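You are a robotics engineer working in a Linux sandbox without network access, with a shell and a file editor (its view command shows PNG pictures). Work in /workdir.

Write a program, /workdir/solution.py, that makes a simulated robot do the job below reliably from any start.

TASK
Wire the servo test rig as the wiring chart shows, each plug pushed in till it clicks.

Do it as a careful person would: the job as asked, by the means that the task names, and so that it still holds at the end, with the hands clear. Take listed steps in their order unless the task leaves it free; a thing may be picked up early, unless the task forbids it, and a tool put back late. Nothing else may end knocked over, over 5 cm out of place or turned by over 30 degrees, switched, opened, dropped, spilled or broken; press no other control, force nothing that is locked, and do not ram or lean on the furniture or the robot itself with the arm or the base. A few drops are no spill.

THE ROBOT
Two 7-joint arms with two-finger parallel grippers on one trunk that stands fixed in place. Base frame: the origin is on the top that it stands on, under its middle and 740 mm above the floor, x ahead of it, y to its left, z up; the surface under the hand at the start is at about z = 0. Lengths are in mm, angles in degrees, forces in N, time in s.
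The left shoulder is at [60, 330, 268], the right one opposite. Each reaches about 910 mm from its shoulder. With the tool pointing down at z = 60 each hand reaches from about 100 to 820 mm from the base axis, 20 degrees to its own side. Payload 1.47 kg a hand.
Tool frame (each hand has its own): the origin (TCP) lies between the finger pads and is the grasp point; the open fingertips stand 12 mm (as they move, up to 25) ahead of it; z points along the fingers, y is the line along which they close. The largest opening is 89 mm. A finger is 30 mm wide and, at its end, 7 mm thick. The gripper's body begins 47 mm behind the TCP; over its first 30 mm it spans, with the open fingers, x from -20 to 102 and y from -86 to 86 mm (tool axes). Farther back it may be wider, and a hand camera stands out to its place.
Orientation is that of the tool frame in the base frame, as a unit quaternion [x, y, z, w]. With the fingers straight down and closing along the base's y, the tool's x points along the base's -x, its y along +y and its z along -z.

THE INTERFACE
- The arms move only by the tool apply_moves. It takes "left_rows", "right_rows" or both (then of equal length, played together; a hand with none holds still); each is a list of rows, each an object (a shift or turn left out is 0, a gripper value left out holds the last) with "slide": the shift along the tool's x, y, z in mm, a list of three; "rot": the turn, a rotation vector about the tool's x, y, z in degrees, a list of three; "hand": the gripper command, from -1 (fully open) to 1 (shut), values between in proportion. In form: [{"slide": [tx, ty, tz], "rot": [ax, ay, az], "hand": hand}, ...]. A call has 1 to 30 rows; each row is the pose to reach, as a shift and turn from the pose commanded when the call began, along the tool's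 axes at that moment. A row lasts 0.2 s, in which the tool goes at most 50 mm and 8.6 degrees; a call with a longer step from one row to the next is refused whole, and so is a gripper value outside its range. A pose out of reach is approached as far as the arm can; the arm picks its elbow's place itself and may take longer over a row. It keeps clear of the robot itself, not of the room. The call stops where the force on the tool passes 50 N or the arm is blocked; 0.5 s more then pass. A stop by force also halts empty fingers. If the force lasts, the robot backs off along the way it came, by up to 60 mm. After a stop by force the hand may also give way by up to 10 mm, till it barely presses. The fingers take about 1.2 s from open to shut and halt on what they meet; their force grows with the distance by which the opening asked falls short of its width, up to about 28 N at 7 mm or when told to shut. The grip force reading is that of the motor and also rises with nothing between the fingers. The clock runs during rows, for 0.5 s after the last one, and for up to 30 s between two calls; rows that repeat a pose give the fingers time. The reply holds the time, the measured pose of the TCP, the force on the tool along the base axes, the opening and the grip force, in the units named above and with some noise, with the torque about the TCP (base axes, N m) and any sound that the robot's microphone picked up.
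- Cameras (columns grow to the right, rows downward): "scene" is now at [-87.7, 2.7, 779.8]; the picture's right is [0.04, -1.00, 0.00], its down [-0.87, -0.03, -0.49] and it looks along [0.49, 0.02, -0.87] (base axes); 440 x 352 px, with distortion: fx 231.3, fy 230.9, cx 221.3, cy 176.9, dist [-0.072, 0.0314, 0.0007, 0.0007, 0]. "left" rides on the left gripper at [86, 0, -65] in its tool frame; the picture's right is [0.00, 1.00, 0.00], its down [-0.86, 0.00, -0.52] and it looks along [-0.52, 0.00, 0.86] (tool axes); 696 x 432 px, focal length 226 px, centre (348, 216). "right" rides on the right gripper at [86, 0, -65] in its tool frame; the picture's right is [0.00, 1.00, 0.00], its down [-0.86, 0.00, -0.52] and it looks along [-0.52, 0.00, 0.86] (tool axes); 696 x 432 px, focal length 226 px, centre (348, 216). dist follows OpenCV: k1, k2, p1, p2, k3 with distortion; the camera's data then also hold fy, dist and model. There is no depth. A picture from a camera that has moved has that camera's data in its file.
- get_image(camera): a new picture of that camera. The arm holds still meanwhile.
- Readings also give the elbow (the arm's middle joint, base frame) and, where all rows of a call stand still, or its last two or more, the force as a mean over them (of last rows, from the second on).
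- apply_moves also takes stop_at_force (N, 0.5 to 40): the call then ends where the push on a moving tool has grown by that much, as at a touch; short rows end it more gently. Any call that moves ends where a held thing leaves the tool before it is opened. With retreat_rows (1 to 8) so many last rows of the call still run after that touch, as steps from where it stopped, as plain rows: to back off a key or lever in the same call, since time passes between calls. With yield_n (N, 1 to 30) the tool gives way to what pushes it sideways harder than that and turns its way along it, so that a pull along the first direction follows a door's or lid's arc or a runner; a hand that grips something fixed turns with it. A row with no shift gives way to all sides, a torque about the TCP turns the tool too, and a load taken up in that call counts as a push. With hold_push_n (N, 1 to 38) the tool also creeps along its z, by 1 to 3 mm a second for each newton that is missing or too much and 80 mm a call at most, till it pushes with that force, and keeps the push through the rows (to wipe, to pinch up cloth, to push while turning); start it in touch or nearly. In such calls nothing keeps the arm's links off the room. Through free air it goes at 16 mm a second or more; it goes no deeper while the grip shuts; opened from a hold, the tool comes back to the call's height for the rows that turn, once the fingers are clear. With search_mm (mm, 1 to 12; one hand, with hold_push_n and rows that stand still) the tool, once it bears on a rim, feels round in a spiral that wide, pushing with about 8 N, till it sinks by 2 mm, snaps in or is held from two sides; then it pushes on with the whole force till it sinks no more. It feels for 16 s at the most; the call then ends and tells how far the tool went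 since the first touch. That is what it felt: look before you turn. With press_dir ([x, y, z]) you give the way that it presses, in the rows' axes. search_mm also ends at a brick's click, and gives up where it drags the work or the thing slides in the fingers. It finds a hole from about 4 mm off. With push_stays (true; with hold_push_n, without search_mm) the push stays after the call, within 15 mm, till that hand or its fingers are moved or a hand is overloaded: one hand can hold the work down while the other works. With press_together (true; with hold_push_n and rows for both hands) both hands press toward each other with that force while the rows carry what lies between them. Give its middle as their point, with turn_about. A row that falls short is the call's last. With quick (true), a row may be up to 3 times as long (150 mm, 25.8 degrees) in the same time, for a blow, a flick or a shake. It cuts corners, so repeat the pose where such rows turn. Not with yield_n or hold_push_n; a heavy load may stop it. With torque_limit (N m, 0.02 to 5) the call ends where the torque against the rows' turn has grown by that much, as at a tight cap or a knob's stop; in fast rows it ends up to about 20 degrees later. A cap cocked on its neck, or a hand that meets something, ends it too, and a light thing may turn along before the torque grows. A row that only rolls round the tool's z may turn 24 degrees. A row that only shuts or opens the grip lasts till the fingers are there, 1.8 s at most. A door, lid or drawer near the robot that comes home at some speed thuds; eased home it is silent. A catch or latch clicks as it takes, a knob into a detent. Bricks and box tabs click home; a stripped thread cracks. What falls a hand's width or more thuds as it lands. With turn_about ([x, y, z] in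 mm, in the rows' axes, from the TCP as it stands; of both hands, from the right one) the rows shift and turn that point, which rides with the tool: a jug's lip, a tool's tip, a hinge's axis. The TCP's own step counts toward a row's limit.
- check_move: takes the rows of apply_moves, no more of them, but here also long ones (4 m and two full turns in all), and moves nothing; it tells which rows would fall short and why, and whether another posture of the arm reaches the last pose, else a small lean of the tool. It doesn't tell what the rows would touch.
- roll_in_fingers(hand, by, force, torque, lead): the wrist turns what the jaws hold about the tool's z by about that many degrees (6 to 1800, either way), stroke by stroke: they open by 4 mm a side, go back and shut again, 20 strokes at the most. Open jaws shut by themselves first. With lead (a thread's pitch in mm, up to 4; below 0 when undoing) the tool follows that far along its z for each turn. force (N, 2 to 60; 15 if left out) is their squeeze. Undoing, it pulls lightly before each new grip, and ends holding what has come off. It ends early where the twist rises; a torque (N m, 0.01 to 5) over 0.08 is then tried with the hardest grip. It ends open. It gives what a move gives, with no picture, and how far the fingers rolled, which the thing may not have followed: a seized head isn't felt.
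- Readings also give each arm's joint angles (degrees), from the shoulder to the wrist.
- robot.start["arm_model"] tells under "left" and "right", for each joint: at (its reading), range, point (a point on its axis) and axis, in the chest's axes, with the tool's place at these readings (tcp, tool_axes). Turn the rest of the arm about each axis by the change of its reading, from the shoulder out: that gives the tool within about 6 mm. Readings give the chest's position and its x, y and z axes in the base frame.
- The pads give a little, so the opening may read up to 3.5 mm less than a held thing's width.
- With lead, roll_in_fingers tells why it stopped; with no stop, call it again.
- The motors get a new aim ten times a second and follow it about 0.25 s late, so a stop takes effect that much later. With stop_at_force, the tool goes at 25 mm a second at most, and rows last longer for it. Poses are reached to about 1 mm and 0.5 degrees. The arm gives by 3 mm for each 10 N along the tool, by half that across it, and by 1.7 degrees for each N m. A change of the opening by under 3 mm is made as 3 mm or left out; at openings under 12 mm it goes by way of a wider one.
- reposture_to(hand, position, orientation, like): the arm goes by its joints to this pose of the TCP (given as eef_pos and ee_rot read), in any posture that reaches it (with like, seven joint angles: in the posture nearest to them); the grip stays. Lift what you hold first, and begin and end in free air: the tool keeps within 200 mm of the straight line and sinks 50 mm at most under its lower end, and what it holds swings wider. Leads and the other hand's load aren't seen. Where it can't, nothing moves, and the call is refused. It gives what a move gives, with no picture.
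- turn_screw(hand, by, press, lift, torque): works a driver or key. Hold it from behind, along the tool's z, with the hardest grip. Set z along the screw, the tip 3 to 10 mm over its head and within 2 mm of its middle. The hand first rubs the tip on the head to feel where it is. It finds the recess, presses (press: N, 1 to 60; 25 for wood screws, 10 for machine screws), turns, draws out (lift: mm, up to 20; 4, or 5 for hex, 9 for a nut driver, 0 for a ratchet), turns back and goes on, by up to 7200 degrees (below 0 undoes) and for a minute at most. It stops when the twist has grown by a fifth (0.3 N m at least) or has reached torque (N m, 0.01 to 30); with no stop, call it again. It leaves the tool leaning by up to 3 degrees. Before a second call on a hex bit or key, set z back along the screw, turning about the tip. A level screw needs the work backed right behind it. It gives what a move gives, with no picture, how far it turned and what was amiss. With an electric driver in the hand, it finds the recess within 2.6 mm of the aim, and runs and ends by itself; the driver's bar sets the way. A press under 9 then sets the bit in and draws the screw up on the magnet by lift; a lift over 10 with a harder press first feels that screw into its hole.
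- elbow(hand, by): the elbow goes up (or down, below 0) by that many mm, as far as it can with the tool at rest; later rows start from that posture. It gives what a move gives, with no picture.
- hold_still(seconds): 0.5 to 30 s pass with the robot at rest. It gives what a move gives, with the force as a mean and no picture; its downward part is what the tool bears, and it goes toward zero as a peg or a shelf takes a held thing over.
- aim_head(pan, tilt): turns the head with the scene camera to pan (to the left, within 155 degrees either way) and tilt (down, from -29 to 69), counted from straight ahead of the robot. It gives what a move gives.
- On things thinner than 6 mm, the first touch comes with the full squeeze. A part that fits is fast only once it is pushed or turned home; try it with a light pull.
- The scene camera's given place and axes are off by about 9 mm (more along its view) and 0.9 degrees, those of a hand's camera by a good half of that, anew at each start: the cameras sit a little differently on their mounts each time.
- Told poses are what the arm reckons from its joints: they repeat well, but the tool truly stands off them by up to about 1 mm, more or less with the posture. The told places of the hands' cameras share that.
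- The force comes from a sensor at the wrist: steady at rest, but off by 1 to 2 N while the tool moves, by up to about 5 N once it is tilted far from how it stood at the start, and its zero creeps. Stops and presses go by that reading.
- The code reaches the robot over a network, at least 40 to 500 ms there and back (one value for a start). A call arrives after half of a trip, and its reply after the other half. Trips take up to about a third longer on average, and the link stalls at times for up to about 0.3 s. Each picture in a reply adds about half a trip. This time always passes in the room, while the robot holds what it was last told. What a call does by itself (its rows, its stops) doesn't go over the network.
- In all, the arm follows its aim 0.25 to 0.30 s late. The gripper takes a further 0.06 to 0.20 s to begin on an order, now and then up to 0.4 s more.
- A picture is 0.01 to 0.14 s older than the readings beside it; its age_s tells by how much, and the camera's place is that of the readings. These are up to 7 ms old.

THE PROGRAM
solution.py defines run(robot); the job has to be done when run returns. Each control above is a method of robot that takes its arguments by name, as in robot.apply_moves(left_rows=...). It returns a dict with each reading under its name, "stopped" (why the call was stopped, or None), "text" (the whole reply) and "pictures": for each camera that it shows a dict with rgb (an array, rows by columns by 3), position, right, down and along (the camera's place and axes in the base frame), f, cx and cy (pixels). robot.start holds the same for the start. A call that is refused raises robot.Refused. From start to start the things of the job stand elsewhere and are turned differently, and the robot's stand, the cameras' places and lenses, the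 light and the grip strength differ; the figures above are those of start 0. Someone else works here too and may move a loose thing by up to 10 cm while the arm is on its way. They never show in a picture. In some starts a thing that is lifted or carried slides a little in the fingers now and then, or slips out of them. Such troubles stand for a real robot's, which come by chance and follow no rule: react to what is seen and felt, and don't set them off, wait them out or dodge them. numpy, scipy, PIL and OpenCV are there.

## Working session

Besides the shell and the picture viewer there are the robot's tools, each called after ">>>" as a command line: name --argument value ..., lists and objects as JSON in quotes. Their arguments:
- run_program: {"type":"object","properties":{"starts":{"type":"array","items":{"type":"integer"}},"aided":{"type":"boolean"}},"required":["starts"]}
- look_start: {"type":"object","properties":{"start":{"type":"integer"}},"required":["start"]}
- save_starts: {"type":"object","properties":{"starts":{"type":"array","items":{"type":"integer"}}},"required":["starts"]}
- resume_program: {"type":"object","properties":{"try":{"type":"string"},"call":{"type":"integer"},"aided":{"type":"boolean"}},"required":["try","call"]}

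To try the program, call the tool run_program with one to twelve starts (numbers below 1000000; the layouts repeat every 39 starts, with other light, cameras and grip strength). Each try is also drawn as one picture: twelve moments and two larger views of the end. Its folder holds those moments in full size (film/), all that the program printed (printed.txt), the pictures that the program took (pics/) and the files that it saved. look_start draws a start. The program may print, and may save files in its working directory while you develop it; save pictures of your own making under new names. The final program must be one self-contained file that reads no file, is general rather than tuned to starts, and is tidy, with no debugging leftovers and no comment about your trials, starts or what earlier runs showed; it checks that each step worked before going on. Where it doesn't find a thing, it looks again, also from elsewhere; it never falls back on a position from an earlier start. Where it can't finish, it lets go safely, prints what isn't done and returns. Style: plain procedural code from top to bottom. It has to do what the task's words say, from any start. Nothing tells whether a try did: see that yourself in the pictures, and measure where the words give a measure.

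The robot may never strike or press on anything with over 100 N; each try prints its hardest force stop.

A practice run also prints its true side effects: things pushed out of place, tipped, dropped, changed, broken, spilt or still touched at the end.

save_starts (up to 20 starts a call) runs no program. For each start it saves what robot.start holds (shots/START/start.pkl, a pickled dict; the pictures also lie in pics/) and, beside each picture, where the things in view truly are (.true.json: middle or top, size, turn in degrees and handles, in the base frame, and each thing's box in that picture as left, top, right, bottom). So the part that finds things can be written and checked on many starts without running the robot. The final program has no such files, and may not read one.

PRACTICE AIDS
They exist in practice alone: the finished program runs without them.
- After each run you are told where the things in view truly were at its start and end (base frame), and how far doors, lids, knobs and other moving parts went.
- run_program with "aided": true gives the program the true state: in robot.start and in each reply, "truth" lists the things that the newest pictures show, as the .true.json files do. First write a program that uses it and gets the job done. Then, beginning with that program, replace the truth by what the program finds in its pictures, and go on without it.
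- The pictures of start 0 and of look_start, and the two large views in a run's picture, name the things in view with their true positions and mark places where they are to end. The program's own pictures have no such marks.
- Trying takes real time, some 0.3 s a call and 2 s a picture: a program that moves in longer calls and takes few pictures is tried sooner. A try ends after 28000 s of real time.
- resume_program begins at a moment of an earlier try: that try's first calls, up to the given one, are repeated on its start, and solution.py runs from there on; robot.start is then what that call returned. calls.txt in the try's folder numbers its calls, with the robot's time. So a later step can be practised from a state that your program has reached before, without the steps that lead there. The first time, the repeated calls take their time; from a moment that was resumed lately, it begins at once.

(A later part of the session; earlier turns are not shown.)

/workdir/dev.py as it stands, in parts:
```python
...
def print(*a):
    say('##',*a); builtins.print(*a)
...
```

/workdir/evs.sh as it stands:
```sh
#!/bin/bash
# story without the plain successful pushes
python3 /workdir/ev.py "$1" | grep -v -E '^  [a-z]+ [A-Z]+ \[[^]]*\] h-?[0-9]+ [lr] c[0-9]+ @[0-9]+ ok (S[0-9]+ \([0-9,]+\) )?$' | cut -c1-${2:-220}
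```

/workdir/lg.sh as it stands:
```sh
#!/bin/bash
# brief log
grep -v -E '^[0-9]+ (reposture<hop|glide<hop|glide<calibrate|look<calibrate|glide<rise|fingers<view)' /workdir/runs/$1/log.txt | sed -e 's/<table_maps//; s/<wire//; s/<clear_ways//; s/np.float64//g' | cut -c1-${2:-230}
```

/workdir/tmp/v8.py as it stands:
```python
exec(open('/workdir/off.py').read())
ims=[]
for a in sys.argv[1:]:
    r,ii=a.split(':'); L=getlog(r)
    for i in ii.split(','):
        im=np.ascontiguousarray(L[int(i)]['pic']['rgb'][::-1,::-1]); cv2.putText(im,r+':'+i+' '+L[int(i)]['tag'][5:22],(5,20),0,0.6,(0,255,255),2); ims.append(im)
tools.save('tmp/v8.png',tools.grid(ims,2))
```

>>> run_program --starts '[1209,1104,1105,1106,1107,1108,1109,1110]'

```text
start 1209: the program ran to its end; ended at 979 s after 566 calls; force stops 0; side effects: none; picture: runs/039_start1209/film.png
truly, at the start (base frame, mm): power lead middle [257.0, 71.0, 3.0]; power plug middle [363.0, 88.0, 7.0], turned -103.0 degrees; power plug middle [345.0, 10.0, 7.0], turned -103.0 degrees; bus lead middle [233.0, 224.0, 4.0]; bus plug middle [343.0, 212.0, 8.0], turned -119.0 degrees; bus plug middle [301.0, 143.0, 7.0], turned -117.0 degrees; camera lead middle [216.0, -237.0, 3.0]; camera plug middle [291.0, -160.0, 7.0], turned -66.0 degrees; camera plug middle [323.0, -234.0, 7.0], turned -66.0 degrees; power lead middle [228.0, 240.0, 5.0]; power plug middle [262.0, 333.0, 7.0], turned -50.0 degrees; power plug middle [344.0, 275.0, 7.0], turned -60.0 degrees; bus lead middle [290.0, -72.0, 3.0]; bus plug middle [394.0, -42.0, 7.0], turned -96.0 degrees; bus plug middle [387.0, -122.0, 7.0], turned -96.0 degrees; wiring chart middle [625.0, 50.0, 133.0], turned -90.0 degrees
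truly, at the end (base frame, mm): power lead middle [332.0, 160.0, 19.0]; power plug middle [429.0, 196.0, 37.0], turned -90.0 degrees; power plug middle [429.0, 123.0, 36.0], turned -91.0 degrees; bus lead middle [335.0, -45.0, 21.0]; bus plug middle [430.0, 23.0, 36.0], turned -90.0 degrees; bus plug middle [430.0, -118.0, 36.0], turned -90.0 degrees; camera lead middle [333.0, 11.0, 18.0]; camera plug middle [428.0, 73.0, 36.0], turned -89.0 degrees; camera plug middle [429.0, -51.0, 36.0], turned -90.0 degrees; power lead middle [332.0, 287.0, 19.0]; power plug middle [429.0, 328.0, 36.0], turned -90.0 degrees; power plug middle [429.0, 244.0, 36.0], turned -90.0 degrees; bus lead middle [332.0, -198.0, 19.0]; bus plug middle [430.0, -162.0, 36.0], turned -90.0 degrees; bus plug middle [430.0, -235.0, 36.0], turned -90.0 degrees; spare wheel middle [360.0, -720.0, 13.0], turned 40.0 degrees
All ten plugs have clicked home.

start 1104: the program ran to its end; ended at 939 s after 515 calls; force stops 0; side effects: none; picture: runs/039_start1104/film.png
truly, at the start (base frame, mm): power lead middle [266.0, 19.0, 3.0]; power plug middle [372.0, 38.0, 7.0], turned -102.0 degrees; power plug middle [355.0, -40.0, 7.0], turned -102.0 degrees; bus lead middle [283.0, 164.0, 3.0]; bus plug middle [391.0, 179.0, 7.0], turned -104.0 degrees; bus plug middle [372.0, 101.0, 7.0], turned -104.0 degrees; camera lead middle [230.0, -278.0, 3.0]; camera plug middle [329.0, -239.0, 7.0], turned -91.0 degrees; camera plug middle [328.0, -319.0, 7.0], turned -91.0 degrees; power lead middle [236.0, 301.0, 3.0]; power plug middle [343.0, 300.0, 7.0], turned -113.0 degrees; power plug middle [312.0, 226.0, 7.0], turned -113.0 degrees; bus lead middle [281.0, -119.0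, 3.0]; bus plug middle [387.0, -93.0, 7.0], turned -98.0 degrees; bus plug middle [375.0, -173.0, 7.0], turned -98.0 degrees; wiring chart middle [625.0, 0.0, 133.0], turned -90.0 degrees
truly, at the end (base frame, mm): power lead middle [332.0, 110.0, 19.0]; power plug middle [429.0, 146.0, 36.0], turned -90.0 degrees; power plug middle [429.0, 73.0, 36.0], turned -90.0 degrees; bus lead middle [334.0, -97.0, 21.0]; bus plug middle [430.0, -27.0, 36.0], turned -90.0 degrees; bus plug middle [430.0, -168.0, 36.0], turned -90.0 degrees; camera lead middle [333.0, -39.0, 18.0]; camera plug middle [428.0, 23.0, 36.0], turned -90.0 degrees; camera plug middle [428.0, -101.0, 36.0], turned -90.0 degrees; power lead middle [332.0, 236.0, 19.0]; power plug middle [429.0, 278.0, 37.0], turned -90.0 degrees; power plug middle [429.0, 194.0, 36.0], turned -90.0 degrees; bus lead middle [332.0, -248.0, 19.0]; bus plug middle [430.0, -212.0, 36.0], turned -90.0 degrees; bus plug middle [430.0, -285.0, 36.0], turned -90.0 degrees; spare wheel middle [360.0, -770.0, 13.0], turned 40.0 degrees
All ten plugs have clicked home.

start 1105: the program ran to its end; ended at 939 s after 544 calls; force stops 0; side effects: none; picture: runs/039_start1105/film.png
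truly, at the start (base frame, mm): power lead middle [256.0, 1.0, 3.0]; power plug middle [359.0, 28.0, 7.0], turned -97.0 degrees; power plug middle [349.0, -51.0, 7.0], turned -97.0 degrees; bus lead middle [246.0, 153.0, 3.0]; bus plug middle [350.0, 184.0, 7.0], turned -95.0 degrees; bus plug middle [342.0, 104.0, 7.0], turned -95.0 degrees; camera lead middle [253.0, -216.0, 3.0]; camera plug middle [358.0, -231.0, 7.0], turned -120.0 degrees; camera plug middle [318.0, -300.0, 7.0], turned -120.0 degrees; power lead middle [301.0, 318.0, 3.0]; power plug middle [406.0, 336.0, 7.0], turned -102.0 degrees; power plug middle [389.0, 258.0, 7.0], turned -102.0 degrees; bus lead middle [275.0, -115.0, 3.0]; bus plug middle [382.0, -98.0, 7.0], turned -103.0 degrees; bus plug middle [364.0, -176.0, 7.0], turned -103.0 degrees; wiring chart middle [625.0, 0.0, 133.0], turned -90.0 degrees
truly, at the end (base frame, mm): power lead middle [332.0, 110.0, 19.0]; power plug middle [429.0, 146.0, 36.0], turned -90.0 degrees; power plug middle [429.0, 73.0, 36.0], turned -90.0 degrees; bus lead middle [334.0, -97.0, 21.0]; bus plug middle [431.0, -27.0, 36.0], turned -90.0 degrees; bus plug middle [430.0, -168.0, 37.0], turned -90.0 degrees; camera lead middle [333.0, -39.0, 18.0]; camera plug middle [428.0, 23.0, 36.0], turned -90.0 degrees; camera plug middle [429.0, -101.0, 36.0], turned -90.0 degrees; power lead middle [332.0, 236.0, 19.0]; power plug middle [429.0, 278.0, 36.0], turned -90.0 degrees; power plug middle [429.0, 194.0, 36.0], turned -90.0 degrees; bus lead middle [332.0, -248.0, 19.0]; bus plug middle [430.0, -212.0, 36.0], turned -90.0 degrees; bus plug middle [430.0, -285.0, 36.0], turned -90.0 degrees; spare wheel middle [360.0, -770.0, 13.0], turned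 40.0 degrees
All ten plugs have clicked home.

start 1106: the program ran to its end; ended at 914 s after 518 calls; force stops 0; side effects: none; picture: runs/039_start1106/film.png
truly, at the start (base frame, mm): power lead middle [247.0, 185.0, 3.0]; power plug middle [342.0, 232.0, 7.0], turned -86.0 degrees; power plug middle [348.0, 152.0, 7.0], turned -86.0 degrees; bus lead middle [190.0, 160.0, 4.0]; bus plug middle [291.0, 194.0, 7.0], turned -95.0 degrees; bus plug middle [290.0, 113.0, 7.0], turned -94.0 degrees; camera lead middle [243.0, -184.0, 4.0]; camera plug middle [336.0, -132.0, 8.0], turned -84.0 degrees; camera plug middle [347.0, -210.0, 7.0], turned -83.0 degrees; power lead middle [271.0, 349.0, 3.0]; power plug middle [344.0, 427.0, 7.0], turned -65.0 degrees; power plug middle [377.0, 354.0, 7.0], turned -65.0 degrees; bus lead middle [249.0, -99.0, 4.0]; bus plug middle [310.0, -9.0, 7.0], turned -56.0 degrees; bus plug middle [355.0, -75.0, 7.0], turned -56.0 degrees; wiring chart middle [625.0, 100.0, 133.0], turned -90.0 degrees
truly, at the end (base frame, mm): power lead middle [332.0, 210.0, 19.0]; power plug middle [429.0, 246.0, 36.0], turned -90.0 degrees; power plug middle [429.0, 173.0, 36.0], turned -90.0 degrees; bus lead middle [335.0, 6.0, 20.0]; bus plug middle [430.0, 73.0, 36.0], turned -90.0 degrees; bus plug middle [430.0, -68.0, 36.0], turned -90.0 degrees; camera lead middle [333.0, 61.0, 18.0]; camera plug middle [429.0, 123.0, 36.0], turned -90.0 degrees; camera plug middle [429.0, -1.0, 36.0], turned -90.0 degrees; power lead middle [332.0, 336.0, 19.0]; power plug middle [429.0, 378.0, 36.0], turned -90.0 degrees; power plug middle [429.0, 294.0, 36.0], turned -90.0 degrees; bus lead middle [332.0, -149.0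, 19.0]; bus plug middle [430.0, -112.0, 36.0], turned -90.0 degrees; bus plug middle [430.0, -185.0, 36.0], turned -90.0 degrees; spare wheel middle [360.0, -670.0, 13.0], turned 40.0 degrees
All ten plugs have clicked home.

start 1107: the program ran to its end; ended at 1990 s after 1007 calls; force stops 0; side effects: none; picture: runs/039_start1107/film.png
truly, at the start (base frame, mm): power lead middle [247.0, -12.0, 4.0]; power plug middle [353.0, -20.0, 7.0], turned -115.0 degrees; power plug middle [318.0, -92.0, 7.0], turned -116.0 degrees; bus lead middle [229.0, 69.0, 5.0]; bus plug middle [327.0, 119.0, 7.0], turned -85.0 degrees; bus plug middle [332.0, 40.0, 8.0], turned -83.0 degrees; camera lead middle [260.0, -331.0, 4.0]; camera plug middle [346.0, -289.0, 8.0], turned -92.0 degrees; camera plug middle [371.0, -360.0, 7.0], turned -84.0 degrees; power lead middle [207.0, 123.0, 3.0]; power plug middle [307.0, 163.0, 7.0], turned -90.0 degrees; power plug middle [306.0, 83.0, 7.0], turned -89.0 degrees; bus lead middle [255.0, -239.0, 5.0]; bus plug middle [342.0, -160.0, 7.0], turned -67.0 degrees; bus plug middle [353.0, -239.0, 7.0], turned -63.0 degrees; wiring chart middle [623.0, -49.0, 133.0], turned -88.0 degrees
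truly, at the end (base frame, mm): power lead middle [332.0, 60.0, 23.0]; power plug middle [429.0, 23.0, 36.0], turned 90.0 degrees; power plug middle [429.0, 96.0, 36.0], turned 90.0 degrees; bus lead middle [220.0, -504.0, 3.0]; bus plug middle [292.0, -419.0, 7.0], turned -66.0 degrees; bus plug middle [330.0, -507.0, 7.0], turned -59.0 degrees; camera lead middle [333.0, -88.0, 18.0]; camera plug middle [428.0, -27.0, 35.0], turned -90.0 degrees; camera plug middle [429.0, -151.0, 36.0], turned -90.0 degrees; power lead middle [332.0, 186.0, 19.0]; power plug middle [429.0, 228.0, 36.0], turned -90.0 degrees; power plug middle [429.0, 144.0, 36.0], turned -90.0 degrees; bus lead middle [244.0, -670.0, 3.0]; bus plug middle [306.0, -568.0, 7.0], turned -54.0 degrees; bus plug middle [360.0, -685.0, 7.0], turned -73.0 degrees; spare wheel middle [360.0, -820.0, 13.0], turned 40.0 degrees
Stopped: no plug goes into controller BUS or shoulder IN
Not plugged: controller BUS, shoulder IN, shoulder OUT, elbow IN

start 1108: the program ran to its end; ended at 901 s after 520 calls; force stops 0; side effects: none; picture: runs/039_start1108/film.png
truly, at the start (base frame, mm): power lead middle [246.0, -30.0, 4.0]; power plug middle [333.0, 36.0, 7.0], turned -74.0 degrees; power plug middle [351.0, -46.0, 7.0], turned -76.0 degrees; bus lead middle [230.0, 111.0, 3.0]; bus plug middle [315.0, 179.0, 7.0], turned -73.0 degrees; bus plug middle [339.0, 103.0, 7.0], turned -73.0 degrees; camera lead middle [254.0, -291.0, 3.0]; camera plug middle [339.0, -228.0, 7.0], turned -76.0 degrees; camera plug middle [359.0, -305.0, 7.0], turned -76.0 degrees; power lead middle [285.0, 338.0, 3.0]; power plug middle [392.0, 347.0, 7.0], turned -107.0 degrees; power plug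 middle [368.0, 271.0, 7.0], turned -107.0 degrees; bus lead middle [282.0, -103.0, 3.0]; bus plug middle [390.0, -90.0, 7.0], turned -104.0 degrees; bus plug middle [370.0, -167.0, 7.0], turned -104.0 degrees; wiring chart middle [625.0, -5.0, 133.0], turned -91.0 degrees
truly, at the end (base frame, mm): power lead middle [332.0, 110.0, 19.0]; power plug middle [429.0, 146.0, 36.0], turned -90.0 degrees; power plug middle [429.0, 73.0, 36.0], turned -91.0 degrees; bus lead middle [334.0, -97.0, 21.0]; bus plug middle [430.0, -27.0, 36.0], turned -90.0 degrees; bus plug middle [430.0, -168.0, 36.0], turned -90.0 degrees; camera lead middle [334.0, -39.0, 18.0]; camera plug middle [429.0, 23.0, 36.0], turned -90.0 degrees; camera plug middle [429.0, -101.0, 36.0], turned -90.0 degrees; power lead middle [332.0, 235.0, 18.0]; power plug middle [428.0, 278.0, 35.0], turned -90.0 degrees; power plug middle [429.0, 194.0, 36.0], turned -90.0 degrees; bus lead middle [332.0, -245.0, 19.0]; bus plug middle [430.0, -212.0, 36.0], turned -90.0 degrees; bus plug middle [430.0, -285.0, 36.0], turned -90.0 degrees; spare wheel middle [360.0, -770.0, 13.0], turned 40.0 degrees
All ten plugs have clicked home.

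start 1109: the program ran to its end; ended at 1281 s after 684 calls; force stops 0; side effects: none; picture: runs/039_start1109/film.png
truly, at the start (base frame, mm): power lead middle [289.0, 84.0, 5.0]; power plug middle [378.0, 146.0, 7.0], turned -79.0 degrees; power plug middle [393.0, 67.0, 7.0], turned -79.0 degrees; bus lead middle [204.0, 197.0, 3.0]; bus plug middle [304.0, 240.0, 7.0], turned -88.0 degrees; bus plug middle [306.0, 160.0, 7.0], turned -88.0 degrees; camera lead middle [217.0, -187.0, 3.0]; camera plug middle [300.0, -121.0, 7.0], turned -73.0 degrees; camera plug middle [323.0, -197.0, 7.0], turned -73.0 degrees; power lead middle [292.0, 388.0, 3.0]; power plug middle [399.0, 396.0, 7.0], turned -108.0 degrees; power plug middle [374.0, 320.0, 7.0], turned -108.0 degrees; bus lead middle [225.0, 6.0, 4.0]; bus plug middle [328.0, 2.0, 8.0], turned -119.0 degrees; bus plug middle [308.0, -62.0, 7.0], turned -107.0 degrees; wiring chart middle [625.0, 100.0, 133.0], turned -90.0 degrees
truly, at the end (base frame, mm): power lead middle [332.0, 209.0, 21.0]; power plug middle [429.0, 246.0, 36.0], turned -90.0 degrees; power plug middle [429.0, 173.0, 36.0], turned -90.0 degrees; bus lead middle [334.0, 4.0, 21.0]; bus plug middle [430.0, 73.0, 36.0], turned -90.0 degrees; bus plug middle [430.0, -68.0, 36.0], turned -90.0 degrees; camera lead middle [333.0, 61.0, 18.0]; camera plug middle [428.0, 123.0, 36.0], turned -90.0 degrees; camera plug middle [428.0, -1.0, 36.0], turned -90.0 degrees; power lead middle [332.0, 335.0, 19.0]; power plug middle [429.0, 378.0, 36.0], turned -90.0 degrees; power plug middle [429.0, 294.0, 36.0], turned -90.0 degrees; bus lead middle [332.0, -148.0, 19.0]; bus plug middle [430.0, -112.0, 36.0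], turned -90.0 degrees; bus plug middle [430.0, -185.0, 36.0], turned -90.0 degrees; spare wheel middle [360.0, -670.0, 13.0], turned 40.0 degrees
All ten plugs have clicked home.

start 1110: the program ran to its end; ended at 879 s after 518 calls; force stops 1, the hardest at 53 N; side effects: none; picture: runs/039_start1110/film.png
truly, at the start (base frame, mm): power lead middle [262.0, -21.0, 3.0]; power plug middle [350.0, 41.0, 7.0], turned -78.0 degrees; power plug middle [367.0, -38.0, 7.0], turned -78.0 degrees; bus lead middle [183.0, 42.0, 4.0]; bus plug middle [287.0, 82.0, 7.0], turned -89.0 degrees; bus plug middle [282.0, 3.0, 7.0], turned -90.0 degrees; camera lead middle [263.0, -292.0, 3.0]; camera plug middle [363.0, -256.0, 7.0], turned -92.0 degrees; camera plug middle [360.0, -336.0, 7.0], turned -92.0 degrees; power lead middle [232.0, 291.0, 3.0]; power plug middle [333.0, 328.0, 7.0], turned -92.0 degrees; power plug middle [330.0, 248.0, 7.0], turned -92.0 degrees; bus lead middle [231.0, -148.0, 3.0]; bus plug middle [333.0, -111.0, 7.0], turned -92.0 degrees; bus plug middle [331.0, -191.0, 7.0], turned -91.0 degrees; wiring chart middle [625.0, 0.0, 133.0], turned -90.0 degrees
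truly, at the end (base frame, mm): power lead middle [332.0, 110.0, 19.0]; power plug middle [429.0, 146.0, 36.0], turned -90.0 degrees; power plug middle [429.0, 73.0, 36.0], turned -90.0 degrees; bus lead middle [334.0, -97.0, 20.0]; bus plug middle [430.0, -27.0, 36.0], turned -90.0 degrees; bus plug middle [430.0, -168.0, 36.0], turned -90.0 degrees; camera lead middle [333.0, -40.0, 18.0]; camera plug middle [428.0, 23.0, 36.0], turned -88.0 degrees; camera plug middle [428.0, -101.0, 36.0], turned -90.0 degrees; power lead middle [331.0, 235.0, 19.0]; power plug middle [427.0, 278.0, 36.0], turned -90.0 degrees; power plug middle [429.0, 194.0, 36.0], turned -90.0 degrees; bus lead middle [332.0, -248.0, 19.0]; bus plug middle [430.0, -212.0, 36.0], turned -90.0 degrees; bus plug middle [430.0, -285.0, 36.0], turned -90.0 degrees; spare wheel middle [360.0, -770.0, 13.0], turned 40.0 degrees
All ten plugs have clicked home.
```

```bash
cd /workdir; ./evs.sh '039_*' | head -120
```

```text
== 039_start1104
S19 (5,13) 
  pinch yellow 53 right 0 [ 221 -115] -98 [ 248 -614] -95 @24 S26 (5,12) 
  pinch yellow 53 right 1 [224 173] -102 [ 243 -480] -92 @31 S33 (5,12) 
  ## All ten plugs have clicked home.
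== 039_start1105
S19 (5,30) 
  pinch yellow 53 right 0 [ 216 -105] -105 [ 249 -616] -95 @24 S26 (5,27) 
  pinch yellow 52 right 3 [186 142] -258 [ 237 -484] -268 @31 HEARD#149heard: thud 
   !#149 follow<sweep<move_lead<lay_out r 460.2 -504.1 301.9 yaw 92 F0.2 0.3 0.7 ['heard: thud', 'stopped in row 28 (right hand): the held thing left the tool'] S33 (5,26) 
  pinch red 10 left -28 [363 318] 16 [316 290] 0 @41 gapsNone,0.5@43 
  ## All ten plugs have clicked home.
== 039_start1106
S19 (5,12) 
  pinch yellow 53 right -2 [ 196 -125] -70 [ 237 -512] -100 @24 close 1.11 [-0.9 -1.4 9. ] S26 (5,12) 
  pinch yellow 28 right 5 [138 135] -238 [ 240 -387] -262 @31 S33 (5,14) 
  ## All ten plugs have clicked home.
== 039_start1107
S19 (5,19) 
  pinch yellow 41 right -11 [ 222 -209] -151 [ 205 -645] -122 @24 ELBOW#106 ELBOW#107 S26 (5,22) 
  pinch yellow 46 right 2 [171 50] -72 [ 166 -536] -60 @31 S33 (5,23) 
  stop OUT [287 -33] h-58 l c94 @50 
   !#250 follow<glide<lower<grasp l 285.7 -30.0 38.9 yaw -55 F0.1 0.2 0.4 ['stopped in row 3 (left hand): the force on the tool changed by as much as was asked'] gapsNone,None@52 S53 (4,23) 
  pinch red 54 left 0 [177 95] 202 [187 -30] 265 @58 gapsNone,None@60 S61 (4,21) 
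  pinch yellow 46 right 0 [ 159 -531] -67 [ 172 -530] -65 @90 gapsNone,None@92 S93 (2,22) 
  pinch yellow 46 right 0 [ 169 -531] -66 [ 172 -530] -65 @98 gapsNone,None@100 S101 (2,22) 
  pinch yellow 46 right 0 [ 171 -533] -64 [ 172 -530] -65 @106 gapsNone,None@108 S109 (2,22) 
  pinch yellow 46 right 0 [ 169 -531] -65 [ 172 -530] -65 @114 gapsNone,None@116 S117 (2,22) 
  pinch yellow 46 right 0 [ 169 -532] -65 [ 172 -530] -65 @122 gapsNone,None@124 S125 (2,22) 
  pinch yellow 46 right 0 [ 171 -531] -65 [ 172 -530] -65 @130 gapsNone,None@132 S133 (2,23) 
  pinch yellow 46 right 0 [ 170 -531] -65 [ 172 -530] -65 @138 gapsNone,None@140 S141 (2,22) 
  pinch yellow 46 right 0 [ 169 -531] -63 [ 172 -530] -65 @146 gapsNone,None@148 S149 (2,22) 
  pinch yellow 46 right 0 [ 170 -531] -65 [ 172 -530] -65 @154 gapsNone,None@156 S157 (2,22) 
  pinch yellow 46 right 0 [ 170 -530] -66 [ 172 -530] -65 @162 gapsNone,None@164 S165 (2,22) 
  pinch yellow 46 right 0 [ 170 -533] -65 [ 172 -530] -65 @170 gapsNone,None@172 S173 (2,22) 
  pinch yellow 46 right 0 [ 170 -532] -64 [ 172 -530] -65 @178 gapsNone,None@180 
  ## Stopped: no plug goes into controller BUS or shoulder IN 
  ## Not plugged: controller BUS, shoulder IN, shoulder OUT, elbow IN
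== 039_start1108
S19 (5,17) 
  pinch yellow 52 right 3 [ 221 -105] -86 [ 235 -619] -87 @24 S26 (5,12) 
  pinch yellow 53 right 0 [174 89] -252 [ 247 -480] -275 @31 S33 (5,15) 
  ## All ten plugs have clicked home.
== 039_start1109
S19 (5,10) 
  pinch yellow 53 right 0 [167 22] -113 [ 247 -515] -95 @24 S26 (5,11) 
  pinch yellow -46 left 10 [172 155] -11 [152 -90] -50 @31 S33 (5,16) 
  pinch yellow 46 right 0 [140 -48] -112 [ 262 -395] -95 @38 S40 (5,17) 
  stop OUT [271 112] h-37 l c121 @57 WIDTH#294:14.1 push#300[3.3,0.8,3.3] push#306[3.7,0.6,4.2] push#312[3.7,0.7,3.4] gapsNone,None@62 S63 (4,16) 
  pinch red 42 left 11 [215 203] 121 [142 107] 112 @68 gapsNone,None@70 S71 (4,5) 
  ## All ten plugs have clicked home.
== 039_start1110
S19 (5,4) 
  pinch yellow 53 right 0 [ 172 -150] -92 [ 247 -614] -95 @24 S26 (5,4) 
  pinch yellow 53 right 0 [122 42] -92 [ 232 -494] -85 @31 S33 (5,3) 
  battery OUT [339 328] h38 l c53 @41 LIMIT#212 ok S45 (4,3) 
  ## All ten plugs have clicked home.
== 039_start1209
S19 (5,17) 
  pinch yellow 53 right 0 [230 -68] -103 [ 247 -565] -95 @24 S26 (5,18) 
  pinch yellow -38 left -16 [248 264] 150 [141 -41] 225 @31 S33 (5,10) 
  pinch yellow 53 right 0 [ 140 -112] -50 [ 247 -445] -85 @38 S40 (5,11) 
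  ## All ten plugs have clicked home.
```

```bash
cd /workdir && ./lg.sh 039_start1105 190 | grep -A16 -m1 'pinch yellow 52'; ./lg.sh 039_start1109 190 | grep -A26 -m1 'plug_in stop OUT' | tail -22; python3 tmp/v8.py 039_start1109:57,58,59,60
```

```text
pinch yellow 52 right 3 [186. 142.] -258 [ 237. -484.] -268
137 follow<glide<hop<travel r 185.8 141.5 110.2 yaw 101 F 0.5 0.8 0.5 w 88.7 0.1 j 70 5 154 t 228.0  
138 can_follow<pinch<move_lead<lay_out check every row is in reach
139 fingers<pinch_at<pinch<move_lead r 185.8 141.5 110.4 yaw 101 F 0.2 0.5 0.7 w 13.6 0.0 j 70 5 154 t 230.2  
141 look<pinch_at<pinch<move_lead PIC 32 right
close 1.03 [1.  0.2 3. ]
142 follow<glide<lower<pinch_at r 188.1 141.8 72.7 yaw 102 F 0.3 0.3 0.7 w 13.6 0.1 j 74 1 153 t 233.0  
143 follow<glide<lower<pinch_at r 185.7 141.7 27.6 yaw 102 F 0.0 0.2 0.4 w 13.6 0.0 j 74 1 153 t 235.6  
144 follow<glide<lower<pinch_at r 187.0 141.7 24.4 yaw 101 F 0.4 0.0 1.5 w 13.6 0.1 j 74 1 154 t 238.1  ['stopped in row 9 (right hand): the force on the tool changed by as much as was asked
145 fingers<pinch_at<pinch<move_lead r 187.0 141.7 24.3 yaw 101 F 0.7 0.5 0.9 w 3.7 27.8 j 74 1 154 t 239.3  
146 follow<glide<move_lead<lay_out r 187.0 141.3 183.3 yaw 101 F 0.2 0.4 0.2 w 3.1 27.6 j 73 2 153 t 243.9  
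147 follow<glide<move_lead<lay_out r 186.9 142.0 300.5 yaw 101 F 0.0 0.1 -0.1 w 2.8 28.0 j 72 3 153 t 247.8  
148 follow<sweep<move_lead<lay_out r 302.1 -228.8 300.6 yaw 97 F 0.0 0.2 0.4 w 1.9 27.9 j 52 -20 122 t 254.5  
149 follow<sweep<move_lead<lay_out r 460.2 -504.1 301.9 yaw 92 F 0.2 0.3 0.7 w 0.0 22.3 j 66 -68 93 t 260.4  ['heard: thud', 'stopped in row 28 (right hand): the held thing left the tool']
150 fingers<let_go<move_lead<lay_out r 460.1 -504.1 301.8 yaw 92 F 0.2 0.2 0.7 w 20.1 0.0 j 66 -68 93 t 261.6  
151 follow<glide<rise<let_go r 459.8 -503.7 371.5 yaw 92 F 0.3 0.3 0.5 w 20.1 0.1 j 68 -66 91 t 262.9  
156 look<view<survey<find_loose_leads PIC 33 right
293 follow<glide<lower<grasp l 267.7 114.9 30.1 yaw -34 F -0.1 -0.1 0.1 w 28.5 0.1 j 74 -30 -163 t 548.6  
294 fingers<grasp<plug_in<first_end l 267.7 114.9 30.0 yaw -34 F 0.1 -0.1 0.1 w 14.1 27.9 j 74 -30 -163 t 549.9  
295 follow<glide<carry<plug_in l 385.9 246.1 84.5 yaw 0 F 0.1 -0.2 0.2 w 14.1 28.2 j 53 -40 -155 t 553.3  
296 follow<glide<push_in<plug_in l 391.3 245.6 62.7 yaw 0 pitch 4.8 F 0.1 0.1 0.0 w 14.1 27.6 j 52 -40 -152 t 554.6  
298 look<push_in<plug_in<first_end PIC 59 left
299 follow<glide<push_in<plug_in l 408.9 245.6 56.7 yaw 0 pitch 4.9 F 0.0 -0.1 0.1 w 14.1 28.4 j 55 -42 -159 t 557.5  
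300 press<push_in<plug_in<first_end l 421.9 246.6 60.0 yaw -1 F -3.2 0.3 2.2 w 14.1 28.4 j 55 -42 -170 t 564.7  ['[3.3, 0.8, 3.3]', 'sank']
301 follow<glide<push_in<plug_in l 400.6 246.4 60.1 yaw -1 F 0.3 0.0 0.0 w 14.1 27.9 j 54 -42 -165 t 566.2  
302 follow<glide<push_in<plug_in l 393.8 246.1 64.2 yaw 0 pitch 0.8 F 0.2 -0.1 0.1 w 14.1 27.8 j 53 -40 -159 t 567.3  
304 look<push_in<plug_in<first_end PIC 60 left
305 follow<glide<push_in<plug_in l 409.4 245.8 58.5 yaw 0 pitch 1.0 F 0.2 -0.2 0.0 w 14.1 28.0 j 54 -41 -164 t 570.1  
306 press<push_in<plug_in<first_end l 424.8 246.3 62.4 yaw 0 pitch -7.6 F -6.8 -5.1 -0.5 w 14.1 27.9 j 51 -38 -175 t 588.0  ['[3.7, 0.6, 4.2]']
307 follow<glide<push_in<plug_in l 407.0 247.7 64.6 yaw 0 pitch -6.9 F 0.2 -0.3 -0.1 w 14.1 28.0 j 51 -39 -171 t 589.5  
308 follow<glide<push_in<plug_in l 390.5 246.4 59.7 yaw 0 pitch 9.8 F 0.1 -0.3 -0.1 w 14.1 27.7 j 44 -34 -147 t 591.0  
310 look<push_in<plug_in<first_end PIC 61 left
311 follow<glide<push_in<plug_in l 406.7 245.9 54.1 yaw 0 pitch 10.2 F 0.1 -0.3 0.0 w 14.1 27.7 j 46 -35 -150 t 593.9  
312 press<push_in<plug_in<first_end l 420.8 246.1 57.8 yaw 0 pitch 4.8 F -1.7 0.2 0.4 w 14.1 28.3 j 49 -36 -165 t 603.1  ['[3.7, 0.7, 3.4]', 'sank']
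313 follow<glide<push_in<plug_in l 399.2 246.0 57.6 yaw 0 pitch 4.8 F 0.5 -0.4 -0.1 w 14.1 27.5 j 47 -35 -160 t 604.6  
314 follow<glide<rise<put_down l 398.6 246.8 85.5 yaw 0 pitch 4.8 F 0.2 -0.6 -0.1 w 14.1 28.1 j 45 -33 -156 t 605.7  
315 follow<glide<put_down<plug_in l 332.7 245.4 84.4 yaw 0 F 0.0 -0.5 0.0 w 14.1 27.9 j 42 -28 -149 t 607.0  
316 follow<glide<put_down<plug_in l 332.8 245.7 33.3 yaw 0 F 0.2 -0.7 0.0 w 14.1 27.7 j 46 -32 -154 t 609.9  
317 fingers<let_go<plug_in<first_end l 332.7 245.7 33.3 yaw 0 F 0.1 -0.6 0.2 w 28.1 0.1 j 46 -32 -154 t 611.2  
```

View /workdir/tmp/v8.png

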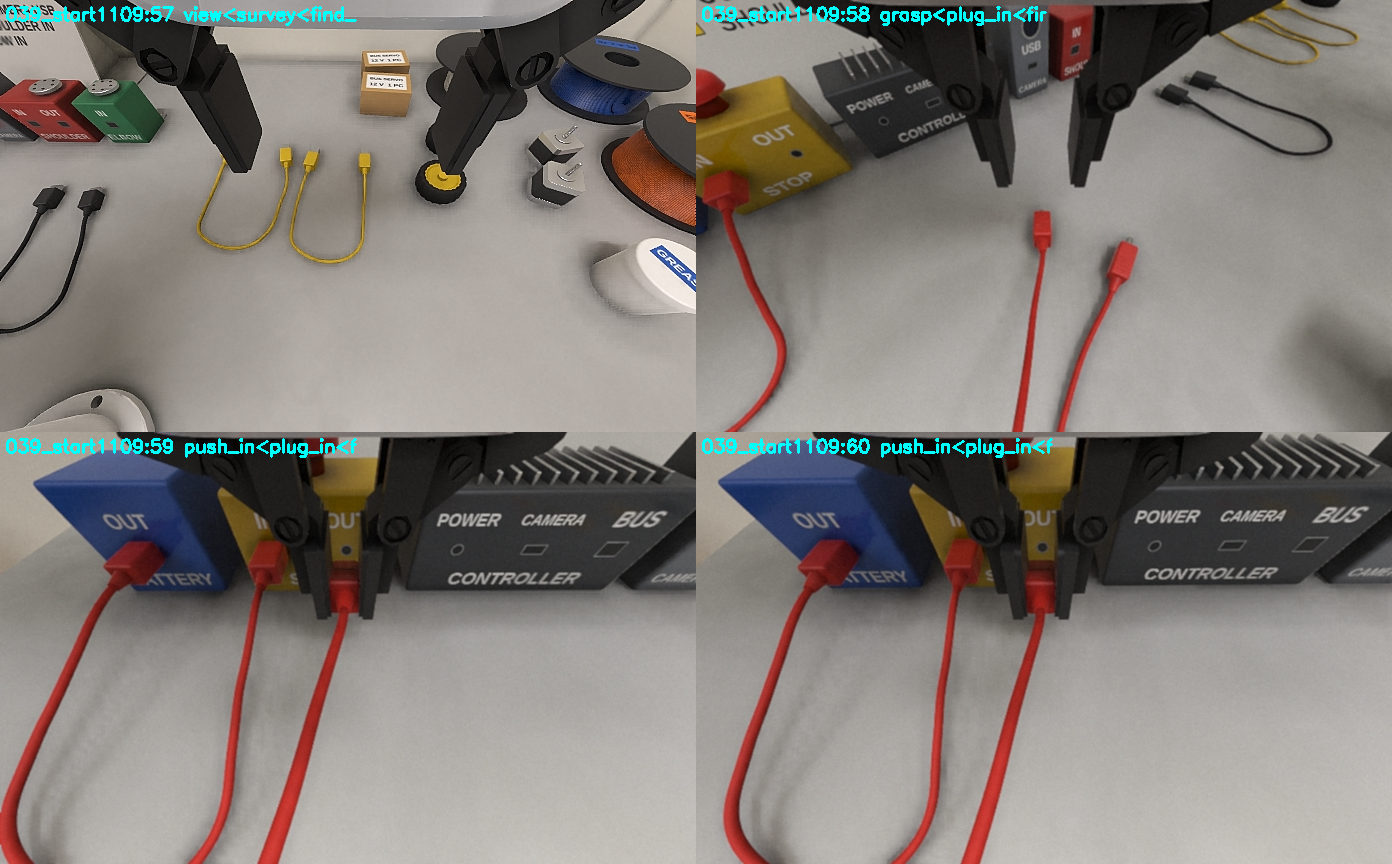

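```bash
cd /workdir && cat > tmp/cr.py <<'E'
import glob,re,numpy as np
out=[]
for f in sorted(glob.glob('/workdir/runs/03[4789]*/log.txt')):
    cur=None
    for l in open(f):
        m=re.match(r'(\d+) (\S+) ([lr]) (\S+) (\S+) (\S+) yaw.* w (\S+) (\S+) j.* t (\S+)',l)
        if not m: continue
        if m[2].startswith('fingers<pinch_at<pinch<move') and float(m[7])<6: cur=[f.split('/')[-2],m[1],m[3],float(m[6]),float(m[9]),[float(m[7])],float(m[8])]
        elif cur and m[2].startswith('fingers<let_go'):
            out.append(cur[:4]+[round(float(m[9])-cur[4])]+cur[5:]); cur=None
        elif cur: cur[5].append(float(m[7]))
out=[o for o in out if len(o[5])>3]
print(len(out)); e=np.array([o[5][-1] for o in out]); print(np.histogram(e,[0,.5,1,1.5,2,2.5,3,3.5,5]))
for o in sorted(out,key=lambda o:o[5][-1])[:14]: print(*o)
print(np.mean([o[4] for o in out]))
E
python3 tmp/cr.py
```

```text
95
(array([ 1,  2,  1,  2,  8, 18, 36, 27]), array([0. , 0.5, 1. , 1.5, 2. , 2.5, 3. , 3.5, 5. ]))
039_start1105 145 r 24.3 22 [3.7, 3.1, 2.8, 1.9, 0.0] 27.8
034_start1053 396 r 25.1 27 [3.5, 3.1, 2.8, 2.4, 2.1, 2.1, 0.7] 28.1
038_start1153 104 r 25.2 22 [3.6, 3.1, 3.1, 2.3, 0.8] 27.8
038_start1135 145 l 25.0 25 [3.6, 3.2, 2.8, 2.8, 2.0, 1.3] 28.4
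039_start1108 101 r 25.3 23 [3.5, 3.2, 3.2, 2.6, 1.6] 28.4
037_start1095 103 r 25.2 24 [3.7, 3.3, 3.3, 2.2, 1.9] 27.4
034_start1089 147 r 25.3 29 [3.6, 3.3, 3.3, 2.6, 2.3, 2.0] 28.2
038_start1135 189 r 25.3 22 [3.6, 3.2, 2.8, 2.4, 2.0] 28.2
034_start1076 102 r 25.7 24 [3.6, 3.1, 3.1, 2.9, 2.3] 28.1
034_start1089 103 r 25.0 29 [3.6, 3.6, 3.3, 3.3, 2.6, 2.3] 28.0
039_start1109 101 r 24.8 23 [3.4, 3.0, 3.0, 2.7, 2.3] 28.4
034_start1053 1304 r 34.6 22 [2.4, 2.4, 2.4, 2.4, 2.4] 28.3
038_start1135 104 r 25.0 22 [3.6, 3.2, 3.2, 2.8, 2.4] 27.8
039_start1110 101 r 25.4 22 [3.5, 3.1, 2.8, 2.8, 2.4] 27.1
24.021052631578947
```

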